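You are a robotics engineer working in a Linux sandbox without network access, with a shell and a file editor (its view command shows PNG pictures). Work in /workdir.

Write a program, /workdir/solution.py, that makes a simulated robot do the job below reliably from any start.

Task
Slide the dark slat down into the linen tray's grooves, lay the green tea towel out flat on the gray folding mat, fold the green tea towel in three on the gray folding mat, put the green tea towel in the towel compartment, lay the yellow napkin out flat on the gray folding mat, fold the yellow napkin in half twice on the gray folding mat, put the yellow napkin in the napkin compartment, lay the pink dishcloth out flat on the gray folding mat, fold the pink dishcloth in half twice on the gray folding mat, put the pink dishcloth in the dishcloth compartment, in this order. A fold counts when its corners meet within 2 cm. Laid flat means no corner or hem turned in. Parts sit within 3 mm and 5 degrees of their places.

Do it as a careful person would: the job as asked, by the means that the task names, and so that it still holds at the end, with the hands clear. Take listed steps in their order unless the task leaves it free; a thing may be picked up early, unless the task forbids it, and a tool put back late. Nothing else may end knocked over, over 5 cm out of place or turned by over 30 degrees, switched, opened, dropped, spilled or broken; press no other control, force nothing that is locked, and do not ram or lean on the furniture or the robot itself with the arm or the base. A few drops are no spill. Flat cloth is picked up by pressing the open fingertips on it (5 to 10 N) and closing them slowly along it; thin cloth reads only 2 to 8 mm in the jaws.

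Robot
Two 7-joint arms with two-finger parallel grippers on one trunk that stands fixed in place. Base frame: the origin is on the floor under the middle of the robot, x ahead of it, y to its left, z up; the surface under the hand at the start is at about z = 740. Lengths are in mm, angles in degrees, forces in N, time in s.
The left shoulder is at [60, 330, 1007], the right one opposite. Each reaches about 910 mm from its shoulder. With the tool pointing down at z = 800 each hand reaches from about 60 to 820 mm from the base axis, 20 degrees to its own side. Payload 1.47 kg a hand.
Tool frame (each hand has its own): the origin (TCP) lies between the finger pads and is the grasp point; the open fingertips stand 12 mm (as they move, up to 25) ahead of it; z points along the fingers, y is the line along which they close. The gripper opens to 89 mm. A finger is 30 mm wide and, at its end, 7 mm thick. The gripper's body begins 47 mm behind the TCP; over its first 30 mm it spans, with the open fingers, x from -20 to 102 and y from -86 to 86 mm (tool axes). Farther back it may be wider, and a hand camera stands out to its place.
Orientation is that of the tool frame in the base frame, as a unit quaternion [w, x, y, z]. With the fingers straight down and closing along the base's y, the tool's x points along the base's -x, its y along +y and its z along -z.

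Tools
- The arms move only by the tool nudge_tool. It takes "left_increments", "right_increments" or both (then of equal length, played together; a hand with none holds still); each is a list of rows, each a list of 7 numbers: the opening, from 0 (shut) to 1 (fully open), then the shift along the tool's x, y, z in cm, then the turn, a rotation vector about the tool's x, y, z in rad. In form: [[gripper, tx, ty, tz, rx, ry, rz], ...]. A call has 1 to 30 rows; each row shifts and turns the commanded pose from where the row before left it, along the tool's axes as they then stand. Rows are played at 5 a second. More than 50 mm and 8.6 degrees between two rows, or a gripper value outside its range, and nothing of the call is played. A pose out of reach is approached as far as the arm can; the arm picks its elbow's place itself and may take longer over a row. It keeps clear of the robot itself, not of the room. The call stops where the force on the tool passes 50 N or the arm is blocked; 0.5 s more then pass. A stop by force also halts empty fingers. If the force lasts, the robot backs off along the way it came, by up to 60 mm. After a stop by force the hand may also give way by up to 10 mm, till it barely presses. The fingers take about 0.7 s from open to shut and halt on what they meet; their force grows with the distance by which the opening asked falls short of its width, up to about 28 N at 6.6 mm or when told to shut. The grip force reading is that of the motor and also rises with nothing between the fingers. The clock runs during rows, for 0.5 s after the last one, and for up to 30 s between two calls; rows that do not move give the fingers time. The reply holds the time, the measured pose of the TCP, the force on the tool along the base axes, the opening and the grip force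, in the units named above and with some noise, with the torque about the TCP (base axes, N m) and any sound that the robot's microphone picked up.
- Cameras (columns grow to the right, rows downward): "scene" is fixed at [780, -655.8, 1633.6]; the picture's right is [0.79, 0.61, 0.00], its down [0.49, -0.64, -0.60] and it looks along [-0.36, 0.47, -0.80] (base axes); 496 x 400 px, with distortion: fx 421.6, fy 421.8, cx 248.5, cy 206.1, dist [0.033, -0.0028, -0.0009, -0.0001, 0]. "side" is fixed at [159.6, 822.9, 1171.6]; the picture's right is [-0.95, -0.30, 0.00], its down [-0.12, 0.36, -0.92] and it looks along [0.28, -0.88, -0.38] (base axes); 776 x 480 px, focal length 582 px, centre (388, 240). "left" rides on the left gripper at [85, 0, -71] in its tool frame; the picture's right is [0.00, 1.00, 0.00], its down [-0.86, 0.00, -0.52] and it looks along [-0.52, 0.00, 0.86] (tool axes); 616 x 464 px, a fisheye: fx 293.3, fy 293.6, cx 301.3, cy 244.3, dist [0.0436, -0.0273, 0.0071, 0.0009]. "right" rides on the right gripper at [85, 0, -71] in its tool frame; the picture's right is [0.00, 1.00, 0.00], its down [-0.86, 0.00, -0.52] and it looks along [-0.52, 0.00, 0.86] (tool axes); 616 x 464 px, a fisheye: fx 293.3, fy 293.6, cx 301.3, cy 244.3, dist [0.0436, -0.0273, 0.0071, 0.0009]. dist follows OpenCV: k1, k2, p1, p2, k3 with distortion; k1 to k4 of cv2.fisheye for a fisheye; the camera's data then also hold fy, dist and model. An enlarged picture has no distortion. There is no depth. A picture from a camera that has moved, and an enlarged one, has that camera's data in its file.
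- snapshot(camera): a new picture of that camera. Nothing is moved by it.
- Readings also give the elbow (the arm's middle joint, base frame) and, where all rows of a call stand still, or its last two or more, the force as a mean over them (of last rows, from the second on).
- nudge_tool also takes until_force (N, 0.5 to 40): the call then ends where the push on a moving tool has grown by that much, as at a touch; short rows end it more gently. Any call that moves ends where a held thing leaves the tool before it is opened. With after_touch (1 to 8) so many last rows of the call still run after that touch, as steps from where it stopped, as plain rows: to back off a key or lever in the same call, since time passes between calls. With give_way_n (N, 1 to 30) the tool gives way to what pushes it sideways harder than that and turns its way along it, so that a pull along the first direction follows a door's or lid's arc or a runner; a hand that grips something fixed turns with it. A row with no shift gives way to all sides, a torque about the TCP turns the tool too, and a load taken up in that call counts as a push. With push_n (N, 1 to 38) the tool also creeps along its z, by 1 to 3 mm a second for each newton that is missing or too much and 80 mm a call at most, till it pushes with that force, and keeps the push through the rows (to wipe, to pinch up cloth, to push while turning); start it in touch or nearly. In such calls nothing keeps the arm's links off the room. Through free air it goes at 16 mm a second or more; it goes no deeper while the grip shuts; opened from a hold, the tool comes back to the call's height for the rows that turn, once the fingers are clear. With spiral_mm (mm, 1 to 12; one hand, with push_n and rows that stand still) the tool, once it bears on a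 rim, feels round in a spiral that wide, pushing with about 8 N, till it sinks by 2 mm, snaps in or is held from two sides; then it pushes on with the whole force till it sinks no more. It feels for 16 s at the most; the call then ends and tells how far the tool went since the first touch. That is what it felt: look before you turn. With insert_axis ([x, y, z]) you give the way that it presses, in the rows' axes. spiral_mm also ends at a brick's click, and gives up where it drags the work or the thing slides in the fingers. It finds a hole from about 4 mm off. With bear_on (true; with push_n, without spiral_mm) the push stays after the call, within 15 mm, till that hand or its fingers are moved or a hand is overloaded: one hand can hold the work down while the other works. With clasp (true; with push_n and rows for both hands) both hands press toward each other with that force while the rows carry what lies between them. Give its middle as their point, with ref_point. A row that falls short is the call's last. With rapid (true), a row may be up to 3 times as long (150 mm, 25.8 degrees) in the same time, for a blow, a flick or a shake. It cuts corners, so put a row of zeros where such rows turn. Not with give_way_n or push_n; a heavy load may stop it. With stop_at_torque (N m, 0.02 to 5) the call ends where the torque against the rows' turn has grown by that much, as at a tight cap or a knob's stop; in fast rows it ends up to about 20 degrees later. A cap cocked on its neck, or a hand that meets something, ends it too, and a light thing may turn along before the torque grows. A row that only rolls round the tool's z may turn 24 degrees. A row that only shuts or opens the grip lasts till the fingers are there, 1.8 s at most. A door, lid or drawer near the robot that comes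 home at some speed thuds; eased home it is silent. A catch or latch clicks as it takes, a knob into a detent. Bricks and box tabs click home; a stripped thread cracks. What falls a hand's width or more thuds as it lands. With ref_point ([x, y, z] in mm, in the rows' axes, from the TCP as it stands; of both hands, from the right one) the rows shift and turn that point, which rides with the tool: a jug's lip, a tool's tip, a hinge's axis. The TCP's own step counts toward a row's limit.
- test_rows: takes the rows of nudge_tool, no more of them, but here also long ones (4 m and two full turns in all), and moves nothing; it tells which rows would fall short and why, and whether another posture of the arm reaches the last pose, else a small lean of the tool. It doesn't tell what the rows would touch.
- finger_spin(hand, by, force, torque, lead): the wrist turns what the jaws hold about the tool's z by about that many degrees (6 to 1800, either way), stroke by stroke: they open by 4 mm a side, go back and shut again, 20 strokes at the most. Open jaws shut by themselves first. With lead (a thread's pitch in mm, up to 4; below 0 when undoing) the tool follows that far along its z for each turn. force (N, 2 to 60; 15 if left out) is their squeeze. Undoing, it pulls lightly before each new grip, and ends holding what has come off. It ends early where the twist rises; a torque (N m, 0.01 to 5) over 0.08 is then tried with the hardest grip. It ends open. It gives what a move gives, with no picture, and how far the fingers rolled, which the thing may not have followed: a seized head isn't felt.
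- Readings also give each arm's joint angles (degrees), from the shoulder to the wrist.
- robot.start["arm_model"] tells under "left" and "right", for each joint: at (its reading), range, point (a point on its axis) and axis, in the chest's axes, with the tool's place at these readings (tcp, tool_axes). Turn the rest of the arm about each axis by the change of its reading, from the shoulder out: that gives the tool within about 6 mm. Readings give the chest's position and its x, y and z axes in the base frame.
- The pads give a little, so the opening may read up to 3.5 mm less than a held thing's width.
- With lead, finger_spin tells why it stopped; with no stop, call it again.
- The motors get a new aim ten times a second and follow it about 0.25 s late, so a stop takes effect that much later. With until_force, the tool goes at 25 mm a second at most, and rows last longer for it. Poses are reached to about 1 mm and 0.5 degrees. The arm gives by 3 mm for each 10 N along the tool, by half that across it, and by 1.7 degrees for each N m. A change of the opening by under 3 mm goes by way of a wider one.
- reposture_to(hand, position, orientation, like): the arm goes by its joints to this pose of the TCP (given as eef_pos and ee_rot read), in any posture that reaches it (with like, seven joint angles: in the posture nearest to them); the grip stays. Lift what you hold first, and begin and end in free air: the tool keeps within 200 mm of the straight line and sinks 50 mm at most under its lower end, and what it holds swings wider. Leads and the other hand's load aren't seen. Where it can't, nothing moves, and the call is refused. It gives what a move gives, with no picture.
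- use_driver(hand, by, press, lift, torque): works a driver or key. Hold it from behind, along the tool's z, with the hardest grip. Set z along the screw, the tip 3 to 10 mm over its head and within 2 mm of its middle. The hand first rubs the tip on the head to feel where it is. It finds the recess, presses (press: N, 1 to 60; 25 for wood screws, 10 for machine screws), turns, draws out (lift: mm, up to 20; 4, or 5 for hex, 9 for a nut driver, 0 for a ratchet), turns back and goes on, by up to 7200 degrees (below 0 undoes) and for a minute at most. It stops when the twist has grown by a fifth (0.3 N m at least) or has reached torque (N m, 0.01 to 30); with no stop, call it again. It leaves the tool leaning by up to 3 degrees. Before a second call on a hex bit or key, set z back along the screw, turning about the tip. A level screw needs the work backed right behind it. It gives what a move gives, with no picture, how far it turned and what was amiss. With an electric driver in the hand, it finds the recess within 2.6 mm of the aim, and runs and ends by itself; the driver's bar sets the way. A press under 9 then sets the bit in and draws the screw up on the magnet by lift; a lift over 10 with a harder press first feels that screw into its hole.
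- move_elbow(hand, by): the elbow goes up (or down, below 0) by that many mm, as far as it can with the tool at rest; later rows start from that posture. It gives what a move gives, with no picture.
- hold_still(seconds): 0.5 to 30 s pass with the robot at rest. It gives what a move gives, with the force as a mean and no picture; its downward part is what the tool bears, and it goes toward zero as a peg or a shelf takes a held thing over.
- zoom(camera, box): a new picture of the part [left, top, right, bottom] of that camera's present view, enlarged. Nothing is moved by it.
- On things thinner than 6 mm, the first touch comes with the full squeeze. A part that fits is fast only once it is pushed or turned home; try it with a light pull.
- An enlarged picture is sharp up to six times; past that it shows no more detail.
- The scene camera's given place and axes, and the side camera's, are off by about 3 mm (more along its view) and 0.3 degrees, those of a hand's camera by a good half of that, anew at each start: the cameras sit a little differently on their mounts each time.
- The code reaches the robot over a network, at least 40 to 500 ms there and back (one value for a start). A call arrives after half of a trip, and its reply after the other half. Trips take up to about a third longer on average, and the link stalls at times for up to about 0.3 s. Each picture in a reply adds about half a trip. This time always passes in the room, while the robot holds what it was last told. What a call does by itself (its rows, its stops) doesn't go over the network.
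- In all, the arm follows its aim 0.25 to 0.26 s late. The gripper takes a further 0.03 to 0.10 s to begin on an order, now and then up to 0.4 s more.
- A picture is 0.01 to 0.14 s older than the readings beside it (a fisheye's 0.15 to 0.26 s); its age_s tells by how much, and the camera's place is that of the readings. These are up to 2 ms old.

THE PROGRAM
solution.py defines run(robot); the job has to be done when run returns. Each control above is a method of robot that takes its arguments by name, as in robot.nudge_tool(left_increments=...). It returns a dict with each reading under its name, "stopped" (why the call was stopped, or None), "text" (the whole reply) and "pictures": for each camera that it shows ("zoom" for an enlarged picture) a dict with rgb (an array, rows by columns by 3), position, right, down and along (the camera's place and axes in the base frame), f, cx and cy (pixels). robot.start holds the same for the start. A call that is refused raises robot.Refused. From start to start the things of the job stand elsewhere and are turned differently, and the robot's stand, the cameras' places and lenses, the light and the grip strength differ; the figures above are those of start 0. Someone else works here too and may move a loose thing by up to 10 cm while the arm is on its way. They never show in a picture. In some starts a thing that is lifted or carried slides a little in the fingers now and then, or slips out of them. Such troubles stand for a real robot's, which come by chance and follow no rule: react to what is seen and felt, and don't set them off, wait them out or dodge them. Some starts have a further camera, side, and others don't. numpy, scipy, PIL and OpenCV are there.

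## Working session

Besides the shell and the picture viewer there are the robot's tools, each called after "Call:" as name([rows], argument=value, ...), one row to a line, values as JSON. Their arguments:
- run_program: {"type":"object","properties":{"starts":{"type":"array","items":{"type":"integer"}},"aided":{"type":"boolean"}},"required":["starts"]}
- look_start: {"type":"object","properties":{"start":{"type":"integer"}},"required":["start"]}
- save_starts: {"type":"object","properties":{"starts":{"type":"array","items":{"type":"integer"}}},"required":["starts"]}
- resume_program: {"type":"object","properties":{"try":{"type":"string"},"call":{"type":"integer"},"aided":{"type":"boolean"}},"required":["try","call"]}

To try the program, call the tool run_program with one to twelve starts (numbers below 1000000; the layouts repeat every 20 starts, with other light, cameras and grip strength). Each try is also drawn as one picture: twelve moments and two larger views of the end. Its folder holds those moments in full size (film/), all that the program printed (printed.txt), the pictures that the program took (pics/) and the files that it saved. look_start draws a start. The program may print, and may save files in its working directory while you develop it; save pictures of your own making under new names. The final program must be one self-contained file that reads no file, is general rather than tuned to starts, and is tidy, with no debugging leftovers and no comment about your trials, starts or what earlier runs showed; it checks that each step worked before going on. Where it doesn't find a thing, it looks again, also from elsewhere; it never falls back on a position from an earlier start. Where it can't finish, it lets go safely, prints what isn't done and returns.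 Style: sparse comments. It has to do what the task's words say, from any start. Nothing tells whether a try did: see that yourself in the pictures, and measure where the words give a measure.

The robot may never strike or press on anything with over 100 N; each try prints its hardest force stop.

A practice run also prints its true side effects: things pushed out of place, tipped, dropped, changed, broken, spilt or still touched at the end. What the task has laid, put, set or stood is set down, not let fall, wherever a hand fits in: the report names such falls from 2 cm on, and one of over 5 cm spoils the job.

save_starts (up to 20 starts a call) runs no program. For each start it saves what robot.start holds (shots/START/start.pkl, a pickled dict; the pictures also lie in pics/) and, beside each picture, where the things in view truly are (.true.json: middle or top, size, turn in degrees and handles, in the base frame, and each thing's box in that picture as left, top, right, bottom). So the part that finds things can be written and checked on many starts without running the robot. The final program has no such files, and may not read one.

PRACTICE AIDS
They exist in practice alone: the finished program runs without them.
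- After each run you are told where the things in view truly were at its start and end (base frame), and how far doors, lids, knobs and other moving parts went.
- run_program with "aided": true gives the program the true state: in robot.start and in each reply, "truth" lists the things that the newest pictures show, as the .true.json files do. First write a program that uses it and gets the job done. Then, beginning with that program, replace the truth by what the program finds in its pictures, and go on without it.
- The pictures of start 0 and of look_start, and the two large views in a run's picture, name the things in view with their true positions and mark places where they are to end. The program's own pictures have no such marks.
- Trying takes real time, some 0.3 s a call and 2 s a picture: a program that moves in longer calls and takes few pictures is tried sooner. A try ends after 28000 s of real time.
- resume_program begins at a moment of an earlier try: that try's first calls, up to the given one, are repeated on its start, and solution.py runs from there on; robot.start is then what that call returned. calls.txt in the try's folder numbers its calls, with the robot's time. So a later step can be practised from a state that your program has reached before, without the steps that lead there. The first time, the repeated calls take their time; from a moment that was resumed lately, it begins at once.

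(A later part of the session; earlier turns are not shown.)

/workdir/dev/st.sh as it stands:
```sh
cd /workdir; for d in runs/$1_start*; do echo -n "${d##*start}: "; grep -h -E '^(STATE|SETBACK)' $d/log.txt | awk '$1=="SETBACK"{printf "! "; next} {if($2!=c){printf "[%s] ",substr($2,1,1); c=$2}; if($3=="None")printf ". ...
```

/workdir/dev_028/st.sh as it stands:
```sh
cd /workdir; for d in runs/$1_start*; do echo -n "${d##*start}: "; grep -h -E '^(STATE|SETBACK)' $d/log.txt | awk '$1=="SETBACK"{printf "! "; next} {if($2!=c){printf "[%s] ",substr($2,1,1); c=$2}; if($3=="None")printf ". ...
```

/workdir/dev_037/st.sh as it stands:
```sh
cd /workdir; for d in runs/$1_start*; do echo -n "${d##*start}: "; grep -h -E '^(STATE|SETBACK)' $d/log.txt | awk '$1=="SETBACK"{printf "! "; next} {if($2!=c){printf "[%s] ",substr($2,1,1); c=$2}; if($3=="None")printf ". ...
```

```bash
cd /workdir; bash dev/st.sh 040; ls runs/040_start*/film[0-9]*.jpg runs/040_start*/near*.jpg
```

```text
11: [p] ........! . end 270
12: [p] .......... 0@230  1@249 . end 276
13: [y] .! .... 0@141  1@161 ..... end 282
14: [p] ....... 0@166  1@187 .... end 282
15: [y] .... 0@127 ...... end 283
17: [y] .. 0@59 ... 0@157  1@178 .... end 279
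19: [y] ........... 0@225  1@244 . end 268
2: [y] .. 0@63  1@82 ......... end 262
3: [y] ....... 0@145  1@168 ... 0@276  end 276
39: [y] ... 0@79 .......... end 272
45: [p] ..... 0@142 ..... end 270
8: [y] .... 0@121  1@142 ! .. 0@241  1@262  end 262
runs/040_start12/film12.jpg
runs/040_start12/near11_fold.jpg
runs/040_start13/film07.jpg
runs/040_start13/near06_fold.jpg
runs/040_start14/film09.jpg
runs/040_start14/near08_fold.jpg
runs/040_start17/film08.jpg
runs/040_start17/near07_fold.jpg
runs/040_start19/film13.jpg
runs/040_start19/near12_fold.jpg
runs/040_start2/film04.jpg
runs/040_start2/near03_fold.jpg
runs/040_start3/film09.jpg
runs/040_start3/near08_fold.jpg
runs/040_start8/near05_fold.jpg
```

```bash
cd /workdir; cat dev/p6_fingers.py dev/p3_hold.py dev/p4_bench.py; cat dev/mont.py dev/tops.py dev/crop2.py
```

```text
class Fingers:
    """Ways to take hold of cloth on the bench and to let go of it."""

    def __init__(self, bench):
        self.bench, self.rig = bench, bench.rig

    def lowered(self, pose, cloth):
        return pose.but(z=self.bench.floor(pose.xy) + tip_lead(pose.w) + sag(pose) + cloth)

    def press(self, low, force, hover=True):
        """Sets the fingertips down; gives the poses at which they press with that force."""
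        rig = self.rig
        if hover:
            for h in set(HANDS) - set(low):
                if dist(rig.aim[h][:3], self.bench.parked(h)[:3]) > 130:
                    rig.travel({h: self.bench.parked(h)})
            rig.travel({h: p.but(up=90) for h, p in low.items()})
        rig.go({h: [p.but(up=12), p.but(up=-0.5)] for h, p in low.items()}, step=[45, 6], rest=2)
        return self.feel(low, force)

    def feel(self, hands, force):
        rig = self.rig
        for _ in range(4):
            light = [h for h in hands if rig.force(h)[2] < 2]
            if not light:
                break
            rig.go({h: rig.aim[h].but(up=-2 * (h in light)) for h in hands}, rest=2)
        log("PRESS", [(h, round(rig.force(h)[2], 1)) for h in hands])  # DEV
        return {h: rig.aim[h].but(up=0.3 * (rig.force(h)[2] - force)) for h in hands}

    def pinch(self, grips, layers=1, pushes=None, force=9):
        """Gathers the cloth into a ridge; with `pushes`, one finger stays put and the other shoves the cloth to it."""
        rig = self.rig
        steps = max(4, math.ceil(max(p.w for p in grips.values()) / 10))
        low = {h: self.lowered(p, (layers + 1) / 2) for h, p in self.bench.off_tray(grips).items()}

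        def closing(h, p, k):
            shut, last = min(k / steps, 1), k > steps
            shift = pushes[h] * (p.w / 2 * shut + 1.2 * last) if pushes else heading(p.yaw) * 1.5 * (k % 2)
            return p.but(xy=p.xy + shift, w=p.w * (1 - (k - 1) / steps),
                         up=tip_lead(p.w * (1 - shut)) - tip_lead(p.w) + 0.8 * last)

        for attempt in range(2):
            down = self.press(low, force, hover=not attempt)
            paths = {h: [closing(h, p, k) for k in range(1, steps + 2)] for h, p in down.items()}
            why = rig.move({h: [*path, path[-1], path[-1].but(up=8)] for h, path in paths.items()}, rest=2)
            if why and "left the tool" not in why:
                raise Setback(why)
            log("PINCH", [(h, rig.width(h)) for h in low])  # DEV
            low = {h: p.but(w=p.w + 10, xy=p.xy + (pushes[h] * 12 if pushes else 0))
                   for h, p in low.items() if rig.width(h) < 0.7}
            if not low:
                return
            low = self.bench.off_tray(low)
            rig.go({h: [rig.aim[h].but(up=12), p.but(up=12)] for h, p in low.items()}, rest=1)
        raise Setback("the fingers closed on nothing")

    def check(self, hands):
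        if min(self.rig.width(h) for h in hands) < 0.6:
            raise Setback("the cloth slipped out")

    def smooth_open(self, strokes, opening, layers=1):
        """Presses the ridge down and opens; with a stroke of length 1, one finger stays put and the other wipes."""
        rig = self.rig
        rig.go({h: self.lowered(rig.aim[h], layers - 1) for h in strokes}, step=5, rest=2)
        paths, steps = {}, max(5, math.ceil(opening / 10))
        for h, p in self.feel(strokes, 6).items():
            spare = p.z - self.lowered(p, 0).z
            path = [self.lowered(p.but(xy=p.xy + strokes[h] * w / 2, w=w), spare)
                    for w in np.linspace(0, opening, steps + 1)]
            end = path[-1].but(xy=path[-1].xy + strokes[h] * 1.5)
            paths[h] = [q.but(w=before.w) for before, q in zip(path, path[1:])] + [end, end.but(up=15), end.but(up=80)]
        rig.go(paths)

    def trimmed(self, hand):
        """The commanded pose, shifted by what the arm falls short of it."""
        aim = self.rig.aim[hand]
        return aim.but(**dict(zip("xyz", 2 * np.array(aim[:3]) - self.rig.measured(hand)[:3])))

    def tip_over(self, hands, way, layers):
        """Opens just above the cloth and moves on, so that the ridge falls that way and becomes the crease."""
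        strokes = (2, 0, 12), (8, 0, 24), (20, 0, 24), (36, 2, 24), (39, 20, 24), (36, 80, 24)
        paths = {}
        for h in hands:
            p, short = self.rig.aim[h], min(self.trimmed(h).z - self.rig.aim[h].z, 4)
            paths[h] = [self.lowered(p.but(xy=p.xy + heading(way) * on, w=w), 3 + 1.5 * layers + up + 0.7 * short)
                        for on, up, w in strokes]
        self.rig.go(paths)

    def roll_out(self, hands, way, opening, stroke):
        """Opens the leaning fingers and sweeps the lower one under the ridge, which rolls out to the edge."""
        ahead, opened = heading(way), {}
        for h in hands:
            p = self.rig.aim[h]
            level, rise = heading(p.lean @ ahead) * opening / 2
            opened[h] = p.but(xy=p.xy + ahead * level, up=rise, w=opening)
        self.rig.go(opened, least=2, rest=1)
        self.rig.go({h: [p.but(xy=p.xy + ahead * stroke, up=up) for up in (1, 70)] for h, p in opened.items()}, step=[10, 35])

    def wipe(self, hand, grip, way, length):
        """Holds the cloth down with one finger while the other wipes along it."""
        length -= max(self.bench.overlap(grip.but(xy=grip.xy + way * length / 2, w=length)), 0) * 1.4
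        self.rig.travel({OTHER[hand]: self.bench.parked(OTHER[hand]), hand: grip.but(up=90)})
        self.rig.go({hand: grip.but(up=12)})
        self.smooth_open({hand: way}, max(length, 10))

    def rub(self, hand, grip, shifts):
        """Draws the cloth along under the pressing fingertips."""
        down = self.press(self.bench.off_tray({hand: self.lowered(grip, 2.0)}), 7)[hand]
        path = [self.bench.off_tray({hand: down.but(xy=down.xy + shift)})[hand] for shift in shifts]
        self.rig.go({hand: [down, *path, path[-1].but(up=12), path[-1].but(up=80)]}, step=[9] * (len(path) + 2) + [45])


# Balls that enclose a hand: tool x, tool y, height above the fingertips, radius.
BULK = np.array([[0, 0, 85, 45], [0, 25, 105, 40], [0, -25, 105, 40], [0, 0, 150, 45],
                 [85, 0, 95, 22], [0, 0, 200, 52], [0, 0, 265, 55]], float)


def clearance(poses):
    left, right = (tcp + (BULK[:, :3] * [1, 1, -1] + [0, 0, TIP]) @ axes.T
                   for tcp, axes in (p.frame() for p in poses.values()))
    return (np.linalg.norm(left[:, None] - right, axis=2) - BULK[:, 3:] - BULK[:, 3]).min()


def sag(pose):
    """How much lower than their middle the leaning fingertips reach."""
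    ridge = heading(pose.yaw)
    return np.abs(np.sin(np.radians([pose.lean @ ridge, pose.lean @ perp(ridge)]))) @ [15.0, pose.w / 2]


def track(*stages):
    return {h: [stage[h] for stage in stages] for h in stages[0]}


def crossed(places):
    """Whether the nearer hand is so far on the other's side that the arms would meet."""
    return len(places) == 2 and any(
        SIDE[h] * p[1] < -190 and p[0] < places[OTHER[h]][0] + 40 and SIDE[h] * (p[1] - places[OTHER[h]][1]) < 130
        for h, p in places.items())


class Hold:
    """One or two pinches on a line of a cloth; `way` is the bearing from the cloth's body toward that line.

    The fingers close across the line, or else along the given bearings, which run roughly along it."""

    def __init__(self, spots, way, along=None):
        self.spots, self.hands, self.offset = spots, list(spots), 90 if along else 0
        self.centre = np.mean(list(spots.values()), axis=0)
        self.gap, self.line, self.base = 0.0, way + 90, {}
        if len(spots) == 2:
            self.gap = dist(*spots.values())
            self.line = 90 + wrap(bearing(spots["left"] - spots["right"]) - 90)
        self.flip = math.copysign(90, wrap(way - self.line))
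        self.way = self.line + self.flip
        self.twist = {h: float(np.clip(wrap(along[h] - self.line, 180), -45, 45)) if along else 0.0 for h in spots}

    @classmethod
    def pairs(cls, spots, way, along=None):
        """Both ways to share two spots between the hands."""
        return [cls({h: spots[i] for h, i in zip(HANDS, order)}, way,
                    along and {h: along[i] for h, i in zip(HANDS, order)}) for order in ((0, 1), (1, 0))]

    def line_for(self, way):
        near = 90 if self.gap else self.line
        return near + wrap(way - self.flip - near)

    def places(self, centre, line, gap=None):
        half = heading(line) * (self.gap if gap is None else gap) / 2
        return {h: centre + SIDE[h] * half for h in self.hands}

    def suit(self, goals, level=True):
        """Turns the hands so that the wrists can follow to the goals (centre, way); gives the strain of that."""
        stages = [(self.spots, self.line)]
        stages += [(self.places(centre, self.line_for(way)), self.line_for(way)) for centre, way in goals]
        if self.gap and any(abs(line - 90) > 110 or crossed(places) for places, line in stages):
            return math.inf
        turns = [[(max(abs(wrist_turn(h, places[h], line + base)) for places, line in stages), base)
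                  for base in range(self.offset - 720, 721, 180)] for h in self.hands]
        best = math.inf, None
        for choice in itertools.product(*(sorted(t)[:2] for t in turns)):
            self.base = {h: base for h, (_, base) in zip(self.hands, choice)}
            turn, poses = max(choice)[0], self.grips(44, level=level)
            if poses and turn < 160:
                strain = max(turn - 100, 0) ** 2 / 20 + turn / 20
                strain += sum(np.linalg.norm(p.lean) * (3 if 0 < self.gap < 120 else 0.5)
                              + 4 * max(230 - stretch_of(h, p), 0) for h, p in poses.items())
                best = min(best, (strain, self.base), key=lambda option: option[0])
        self.base = best[1]
        reach = max(dist(xy, SHOULDER[h][:2]) for places, _ in stages for h, xy in places.items())
        return best[0] + 0.3 * max(reach - 700, 0) + 0.1 * abs(stages[-1][1] - self.line)

    def steer(self, start, end, way):
        """For one hand: of the turn toward that way, keeps as much as the wrist can make from start to end."""
        hand = self.hands[0]
        first, last = (wrist_turn(hand, xy, self.line_for(way) + self.base[hand]) for xy in (start, end))
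        turn, room = (first + last) / 2, 145 - abs(last - first) / 2
        self.base[hand] += float(np.clip(wrap(turn), -room, room)) - turn

    def inward(self, hand, pose):
        """The direction along the held line from this hand toward the other."""
        return -SIDE[hand] * heading(pose.yaw - self.base[hand])

    def apart(self, poses, level, least=0):
        """Leans the hands away from each other till they are clear; None if that is not enough."""
        for tilt in range(least, 27, 2):
            out = {}
            for h, p in poses.items():
                out[h] = reaching(h, p.but(lean=p.lean + self.inward(h, p) * tilt), heading(p.yaw) if level else None)
            if not self.gap or clearance(out) > 14:
                return out
        return None

    def grips(self, opening, lean=0.0, level=True):
        for share in (1.0, 0.6, 0.3, 0.0):
            poses = {h: Pose(*xy, MAT_Z, self.line + share * self.twist[h] + self.base[h],
                             *(-lean * heading(self.way)), opening) for h, xy in self.spots.items()}
            if share and any(abs(wrist_turn(h, p.xy, p.yaw)) > 140 for h, p in poses.items()):
                continue
            poses = self.apart(poses, level)
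            if poses:
                return poses
        return None

    def poses(self, centre, z, way, gap=None, lean=(0.0, 0.0), level=False):
        line = self.line_for(way)
        places = self.places(centre, line, gap)
        forearm = round(np.clip((185 - self.gap) / 8, 0, 5) * abs(heading(line)[0])) if self.gap else 0
        poses = self.apart({h: Pose(*xy, z, line + self.base[h], *lean) for h, xy in places.items()}, level, forearm)
        if not poses:
            raise Setback("the hands would meet")
        return poses


def easiest(holds, goals, level=True):
    """The hold that strains the arms least on the way to the goals."""
    strains = [hold.suit(goals, level) for hold in holds]
    if min(strains) == math.inf:
        raise Setback("the hands cannot reach round the cloth")
    return holds[int(np.argmin(strains))]


def rectangle(points, foot, size):
    """A level block over a patch of points, with its long side along its y and its x away from the robot."""
    centre, sides, angle = cv2.minAreaRect(points.astype(np.float32))
    return Box.level(centre, foot, wrap(angle + 90 * (sides[0] > sides[1]), 180), size)


class Bench:
    """What the hand cameras have shown of the mat, the tray and the loose things."""
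    GROOVE, DIVIDER = 169.0, -15.0  # along the tray from its middle, toward the end with the slat

    def __init__(self, rig):
        self.rig, self.white = rig, {}
        self.mat = self.tray = None
        self.slat_end, self.napkin_inner = 1, True
        self.plans = []

    def view(self, hand):
        picture = self.rig.snapshot(hand)
        if hand not in self.white:
            self.white[hand] = white_of(picture)
        return picture, clear_part(picture, self.rig.aim[hand].w), self.white[hand]

    @staticmethod
    def above(hand, xy, z=1040.0):
        """The pose that puts the hand's camera over a place."""
        return reaching(hand, Pose(xy[0] - 70, xy[1], z, SIDE[hand] * 180, 12, 0, FULL_OPEN))

    def parked(self, hand, out=0.0):
        return Pose(400, SIDE[hand] * (330 + out) - 40, 980, SIDE[hand] * 180, w=self.rig.aim[hand].w)

    def withdraw(self):
        """Opens the hands and takes them up, apart and to their sides, one at a time."""
        rig = self.rig
        rig.move({h: p.but(w=max(p.w, 40), up=3) for h, p in rig.aim.items()}, rest=1)
        for h in sorted(HANDS, key=lambda h: -rig.aim[h].x):
            p, gap = rig.aim[h], rig.aim[h].xy - rig.aim[OTHER[h]].xy
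            p = p.but(z=max(p.z, 850))
            rig.move({h: [p, p.but(xy=p.xy + unit(gap) * np.clip(280 - np.linalg.norm(gap), 0, 70), z=max(p.z, 900))]})
        for h in sorted(HANDS, key=lambda h: SIDE[h] * rig.aim[h].y + rig.aim[h].x / 2):
            rig.move({h: self.parked(h)})

    def overview(self, attempt=0):
        """Looks at the whole bench with both hands, from other places at each attempt."""
        x, y = ((590, 190), (520, 300), (640, 150))[attempt % 3]
        self.rig.travel({h: self.above(h, (x, SIDE[h] * y - 70)) for h in HANDS}, rest=1)
        views = [self.view(h) for h in HANDS]
        for h in HANDS:
            self.rig.tidy_arm(h)
        self.plans = [Plan(view, (550, -50), (620, 1200), 762, 2.0) for view in views]
        return views

    def survey(self):
        for attempt in range(3):
            views = self.overview(attempt)
            self.tray, self.mat = self.locate("tray", TRAY_SIZE), self.locate("mat", MAT_SIZE)
            if self.tray and self.mat:
                break
        else:
            raise Setback("the tray or the mat is not in sight")
        nearest = lambda at: min(views, key=lambda view: dist(view[0]["position"], at))
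        ends = {end: self.tray.at(y=end * self.GROOVE) for end in (1, -1)}
        self.slat_end = max(ends, key=lambda end: self.ribs(nearest(ends[end]), self.tray, end)[1])
        inner, outer = (self.lettering(nearest(box.centre), box) for box in self.compartments()[1:])
        self.napkin_inner = inner > outer
        log("SURVEY", self.tray.xy.round(1), round(self.tray.yaw, 1), self.mat.xy.round(1), round(self.mat.yaw, 1), self.slat_end, round(inner, 1), round(outer, 1))  # DEV

    def locate(self, name, size):
        patches = [patch for plan in self.plans for patch in plan.patches(name, 0.15 * size[0] * size[1])[:1]]
        for points in [np.vstack(patches), *patches] if patches else ():
            box, match = rectangle(points, TABLE_Z, size).fitted(self.plans, name, (8, 8, 0, 0, 0, 2), 3)
            if match > 0.8:
                return box
        return None

    def recheck_tray(self, view):
        """Follows the tray if the view shows that it was moved."""
        plan = Plan(view, self.tray.centre, (420, 940), 762, 2.0)
        tray, match = self.tray.fitted([plan], "tray", (8, 8, 0, 0, 0, 1))
        log("TRAY", (tray.xy - self.tray.xy).round(1), round(tray.yaw, 1), round(match, 2))  # DEV
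        if match > 0.85 and np.abs(tray.corners() - self.tray.corners()).max() > 9:
            self.tray = tray

    def ribs(self, view, tray, end):
        """How far along the tray the groove in its far wall is, by the bright tops of its ribs, and how clearly."""
        wall = TRAY_SIZE[0] / 2 - WALL
        plan = Plan(view, tray.at(wall, end * self.GROOVE), (80, 80), RIM_Z, 0.5)
        along = end * self.GROOVE + np.arange(-28, 28.1, 0.25)
        offset = np.abs(np.arange(-15, 15.1, 0.25))
        tops, sides = np.abs(offset - 8.3) < 1.9, (offset < 4.2) | (offset > 12.4)
        best = 0.0, end * self.GROOVE
        for inset in np.arange(0.5, 6, 0.5):
            strip = [[tray.at(wall - inset - k, y)[:2] for y in along] for k in (-1.5, 0, 1.5)]
            profile = np.log(plan.sample(plan.light, strip).mean(0) + 4)
            answer = np.convolve(profile, tops / tops.sum() - sides / sides.sum(), "valid")
            best = max(best, (answer.max(), along[60 + answer.argmax()]))
        return best[::-1]

    @staticmethod
    def lettering(view, box):
        """The height of the label in a compartment; the shorter word has the taller letters."""
        plan = Plan(view, box.centre, (240, 240), TRAY_FLOOR)
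        cells = [[box.at(x, y)[:2] for y in range(-55, 56)] for x in range(-55, 56)]
        strokes = np.abs(np.diff(np.log(plan.sample(plan.light, cells) + 4), axis=1)).mean(1)
        strokes = np.maximum(strokes - np.median(strokes), 0)
        return strokes[strokes > 0.25 * strokes.max()].sum() / (strokes.max() + 1e-9)

    def compartments(self):
        """The long compartment, then the small ones from the inner to the outer."""
        end = TRAY_SIZE[1] / 2 - WALL / 2
        walls = self.slat_end * np.array([-end, self.DIVIDER, self.GROOVE, end])
        return [Box.level(self.tray.at(y=(a + b) / 2)[:2], TRAY_FLOOR, self.tray.yaw,
                          (TRAY_SIZE[0] - 2 * WALL, abs(b - a) - WALL, RIM_Z - TRAY_FLOOR))
                for a, b in zip(walls, walls[1:])]

    def compartment(self, name):
        return self.compartments()[0 if name == "green" else 1 if (name == "yellow") == self.napkin_inner else 2]

    def floor(self, xy):
        if self.tray.covers(xy, -WALL):
            return TRAY_FLOOR
        return MAT_Z if self.mat.covers(xy, 10) else TABLE_Z

    def in_wall(self, pose):
        """Whether the fingers at this pose would stand in a wall of the tray."""
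        tcp, axes = pose.frame()
        points = tcp + np.array([(x, side * (pose.w / 2 + 8 + 0.45 * back), TIP - back) for x in (-15, 0, 15)
                                 for side in np.linspace(-1, 1, 13) for back in (0, 18, 36)]) @ axes.T
        inside = np.any([box.covers(points[:, :2], -3) for box in self.compartments()], axis=0)
        return bool((self.tray.covers(points[:, :2], 3) & ~inside & (points[:, 2] < RIM_Z + 2)).any())

    def overlap(self, pose):
        """How far the lowered fingers of a hand that is outside the tray reach over its near wall."""
        x, y = self.tray.local(pose.xy)
        if abs(y) > TRAY_SIZE[1] / 2 + 25 or self.tray.covers(pose.xy, -WALL):
            return -1.0
        ridge = np.abs(heading(pose.yaw - self.tray.yaw))
        behind = -40 * np.tan(np.radians(pose.lean)) @ heading(self.tray.yaw)
        return x + max(behind, 0) + ridge @ [15, pose.w / 2 + 25] + TRAY_SIZE[0] / 2 + 5

    def off_tray(self, poses):
        return {h: p.but(xy=p.xy - heading(self.tray.yaw) * max(self.overlap(p), 0)) for h, p in poses.items()}
import sys,glob,cv2,numpy as np,os
def montage(fs,cols=3,w=600,out='/tmp/o.png'):
    ims=[]
    for f in fs:
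        im=cv2.imread(f) if isinstance(f,str) else f
        h=int(w*0.76); s=min(w/im.shape[1],h/im.shape[0])
        im=cv2.resize(im,None,fx=s,fy=s,interpolation=cv2.INTER_AREA if s<1 else cv2.INTER_CUBIC)
        c=np.zeros((h,w,3),np.uint8); c[:im.shape[0],:im.shape[1]]=im[:h,:w]
        if isinstance(f,str): cv2.putText(c,os.path.basename(f)[:-4],(4,14),0,0.5,(0,255,255),1)
        ims.append(c)
    while len(ims)%cols: ims.append(np.zeros_like(ims[0]))
    cv2.imwrite(out,np.vstack([np.hstack(ims[i:i+cols]) for i in range(0,len(ims),cols)]))
if __name__=='__main__':
    cols,w=int(sys.argv[1]),int(sys.argv[2])
    montage([f for f in sys.argv[3:] if not os.path.basename(f).startswith('000_')],cols,w)
import sys,glob,cv2,numpy as np
# usage: tops.py run width starts...
run,w=sys.argv[1],int(sys.argv[2]); rows=[]
for s in sys.argv[3:]:
    fs=sorted(glob.glob(f'/workdir/runs/{run}_start{s}/top*.jpg'))
    ims=[cv2.imread(f) for f in fs]; ims=[cv2.resize(i[10:400],(w,int(w*390/680)),interpolation=cv2.INTER_AREA) for i in ims]
    if ims: cv2.putText(ims[0],s,(5,ims[0].shape[0]-8),0,0.7,(0,0,255),2); rows+=[np.hstack(ims[k:k+1900//w]) for k in range(0,len(ims),1900//w)]
W=max(r.shape[1] for r in rows)
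cv2.imwrite('/tmp/o.png',np.vstack([np.pad(r,((0,2),(0,W-r.shape[1]),(0,0))) for r in rows]))
import sys,cv2,numpy as np,re
# crop2.py run cols size half s:k,k ... : crops centred on the cloth
run,cols,size,half=sys.argv[1],int(sys.argv[2]),int(sys.argv[3]),int(sys.argv[4]); ims=[]
for a in sys.argv[5:]:
    s,ks=a.split(':')
    for k in ks.split(','):
        im=cv2.imread(f'/workdir/runs/{run}_start{s}/top{int(k):02d}.jpg')
        f=im.astype(float)+4; sat=(np.abs(np.log(f[...,2]/f[...,1]))+np.abs(np.log(f[...,0]/f[...,1]))>0.35); sat[:60]=0; sat[350:]=0; sat[:,:120]=0; sat[:,590:]=0
        r,c=[int(np.median(v)) if len(v) else 200 for v in np.nonzero(sat)]
        im=np.pad(im,((300,300),(300,300),(0,0)))[r+300-half:r+300+half,c+300-half:c+300+half]
        im=np.clip(im*(200/np.percentile(im.max(2),92)),0,255).astype(np.uint8)
        im=cv2.resize(im,(size,size),interpolation=cv2.INTER_CUBIC if size>2*half else cv2.INTER_AREA); cv2.putText(im,f'{s} {k}',(5,size-8),0,0.6,(0,255,255),2); ims.append(im)
while len(ims)%cols: ims.append(ims[0]*0)
cv2.imwrite('/tmp/o.png',np.vstack([np.hstack(ims[i:i+cols]) for i in range(0,len(ims),cols)]))
```

```bash
cd /workdir; python3 - <<'E'
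import cv2,numpy as np,glob
rows=[]
for s,k in ((2,4),(17,8),(3,9),(13,7),(14,9),(19,13),(12,12)):
    f=cv2.imread(f'runs/040_start{s}/film{k:02d}.jpg')
    n=cv2.imread(f'runs/040_start{s}/near{k-1:02d}_fold.jpg'); n=cv2.resize(n,(300,300))
    try:
        t=cv2.imread(f'runs/040_start{s}/top{k:02d}.jpg')[30:400,150:520]; t=cv2.resize(t,(300,300))
    except Exception as e: t=n*0
    fl=np.hstack([f[:300,:400],f[300:,:400],f[:300,400:],f[300:,400:]]); fl=cv2.resize(fl,(1280,240)); fl=np.pad(fl,((0,60),(0,0),(0,0)))
    r=np.hstack([n,fl,t]); cv2.putText(r,str(s),(310,290),0,1,(0,255,255),2); rows.append(r)
cv2.imwrite('/tmp/o.png',np.vstack(rows[:4])); cv2.imwrite('/tmp/o2.png',np.vstack(rows[4:]))
E
for s in 2 17 3 13 14 19 12 8; do echo == $s; grep -E "VAR|EXCESS|STATE|PINCH|SETBACK|LOOK" runs/040_start$s/log.txt | grep -A9 -B2 -m1 "STATE [a-z]* 1"; done
```

```text
== 2
LOOK yellow area 35740.0 True [136. 266. 132. 262.] misfit 10.3 [ 1. 10.  3.  5.] [409.  -7.] yaw -0
EXCESS 1 [-0.2  5.5  4.2  1.3]
STATE yellow 1 82
PINCH [('left', 2.9), ('right', 2.6)]
LOOK yellow area 14566.0 True [136. 106. 134. 107.] misfit 4.9 [3. 4. 5. 2.] [479.   3.] yaw 6
EXCESS 2 [  5.1 -24.8   3.4 -24.3]
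EXCESS 1 [-125.9  -24.8 -127.6  -24.3]
STATE yellow None 106
PINCH [('left', 2.4)]
LOOK yellow area 28464.0 True [227. 129. 285. 119.] misfit 34.8 [ 4. 24. 28. 35.] [ 379. -109.] yaw 11
STATE yellow None 134
PINCH [('left', 2.7), ('right', 3.3)]
== 17
LOOK yellow area 34583.0 True [270. 116. 266. 140.] misfit 7.2 [6. 5. 2. 6.] [408.  -0.] yaw -0
EXCESS 1 [  5.4 -16.4   0.6   7.1]
STATE yellow 1 178
PINCH [('left', 3.0), ('right', 2.9)]
LOOK yellow area 15347.0 True [125. 129. 112. 128.] misfit 11.2 [ 3. 11.  1.  5.] [478.  -7.] yaw -4
EXCESS 2 [ -4.9  -7.6  -3.1 -20.6]
EXCESS 1 [-137.4   -7.6 -135.6  -20.6]
STATE yellow None 205
PINCH [('left', 2.5)]
LOOK yellow area 33325.0 True [246. 118. 245. 177.] misfit 46.8 [ 5. 47. 10. 14.] [ 386. -120.] yaw 8
STATE yellow None 231
PINCH [('left', 1.8), ('right', 2.7)]
== 3
LOOK yellow area 35737.0 True [264. 135. 266. 132.] misfit 4.1 [4. 4. 1. 2.] [407.  -2.] yaw -4
EXCESS 1 [2.7 4.4 4.8 1.3]
STATE yellow 1 168
PINCH [('left', 4.1), ('right', 3.0)]
LOOK yellow area 14300.0 True [109. 133. 104. 135.] misfit 7.8 [8. 7. 2. 3.] [469.  -7.] yaw 0
EXCESS 2 [  4.6 -22.    2.1 -27. ]
EXCESS 1 [-126.   -22.  -128.5  -27. ]
STATE yellow None 194
PINCH [('left', 2.8)]
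LOOK yellow area 20881.0 True [117. 232. 104. 170.] misfit 10.9 [3. 9. 6. 2.] [ 393. -110.] yaw -45
STATE yellow None 224
PINCH [('left', 2.6), ('right', 1.6)]
== 13
LOOK yellow area 32725.0 True [119. 264. 123. 269.] misfit 9.7 [2. 3. 6. 3.] [408.  -2.] yaw 2
EXCESS 1 [  8.7 -11.3   4.2  -7.2]
STATE yellow 1 161
PINCH [('left', 4.1), ('right', 3.3)]
LOOK yellow area 14644.0 True [124. 121. 130. 109.] misfit 7.2 [3. 6. 7. 6.] [478.   3.] yaw -3
EXCESS 2 [ -6.1  -9.1  -0.2 -21. ]
EXCESS 1 [-136.2   -9.1 -130.3  -21. ]
STATE yellow None 186
PINCH [('left', 7.8)]
LOOK yellow area 23241.0 True [ 80. 247. 123. 239.] misfit 40.8 [ 7. 41.  2. 25.] [ 412. -115.] yaw -8
STATE yellow None 212
PINCH [('left', 2.0), ('right', 1.9)]
== 14
LOOK pink area 34076.0 True [133. 260. 131. 253.] misfit 9.9 [ 1.  6. 10.  4.] [413.  -2.] yaw 3
EXCESS 1 [0.8 7.2 7.4 4.6]
STATE pink 1 187
PINCH [('left', 3.7), ('right', 3.8)]
LOOK pink area 17441.0 True [139. 138. 121. 131.] misfit 7.2 [7. 7. 7. 4.] [467.  11.] yaw -1
EXCESS 2 [ 4.6 12.6 11.7 -5.3]
EXCESS 1 [-121.6   12.6 -114.6   -5.3]
STATE pink None 211
PINCH [('left', 3.1)]
LOOK pink area 20665.0 True [140. 142. 202. 123.] misfit 26.4 [10. 13. 18. 26.] [ 385. -155.] yaw -37
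STATE pink None 236
PINCH [('right', 3.1)]
== 19
LOOK yellow area 35522.0 True [267. 133. 266. 130.] misfit 4.5 [4. 4. 1. 1.] [403.   2.] yaw -1
EXCESS 1 [ 3.9  1.8  2.8 -1.4]
STATE yellow 1 244
PINCH [('left', 2.4), ('right', 2.6)]
LOOK yellow area 14570.0 True [109. 131. 106. 136.] misfit 3.4 [3. 1. 0. 3.] [476.   5.] yaw -0
EXCESS 2 [  4.8 -23.   -1.  -25.2]
EXCESS 1 [-126.8  -23.  -132.6  -25.2]
STATE yellow None 268
== 12
LOOK pink area 33512.0 True [257. 128. 258. 129.] misfit 3.7 [1. 3. 1. 4.] [402.   8.] yaw -1
EXCESS 1 [4.  1.2 4.1 2.7]
STATE pink 1 249
PINCH [('left', 4.3), ('right', 3.4)]
LOOK pink area 17281.0 True [141. 124. 129. 130.] misfit 11.1 [ 5. 11.  2.  4.] [478.   8.] yaw 1
EXCESS 2 [13.9 -2.3  2.6  3.7]
EXCESS 1 [-112.8   -2.3 -124.1    3.7]
STATE pink None 276
== 8
LOOK yellow area 34339.0 True [266. 117. 269. 137.] misfit 6.2 [3. 4. 3. 5.] [402.   3.] yaw 0
EXCESS 1 [  1.8 -15.1   5.1   5. ]
STATE yellow 1 142
PINCH [('left', 0.6), ('right', 2.8)]
PINCH [('left', 0.0)]
SETBACK the fingers closed on nothing
LOOK yellow area 29392.0 True [242. 117. 229. 133.] misfit 11.9 [12.  3.  2.  8.] [419.  -1.] yaw 2
EXCESS 2 [109.6 -15.4  96.8   0.9]
EXCESS 1 [-22.4 -15.4 -35.2   0.9]
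STATE yellow None 180
PINCH [('left', 3.8), ('right', 2.2)]
LOOK yellow area 67438.0 True [265. 256. 251. 265.] misfit 3.9 [4. 3. 4. 3.] [409. -27.] yaw 3[ WARN:0@0.168] global loadsave.cpp:275 findDecoder imread_('runs/040_start19/top13.jpg'): can't open/read file: check file path/integrity
[ WARN:0@0.184] global loadsave.cpp:275 findDecoder imread_('runs/040_start12/top12.jpg'): can't open/read file: check file path/integrity
```

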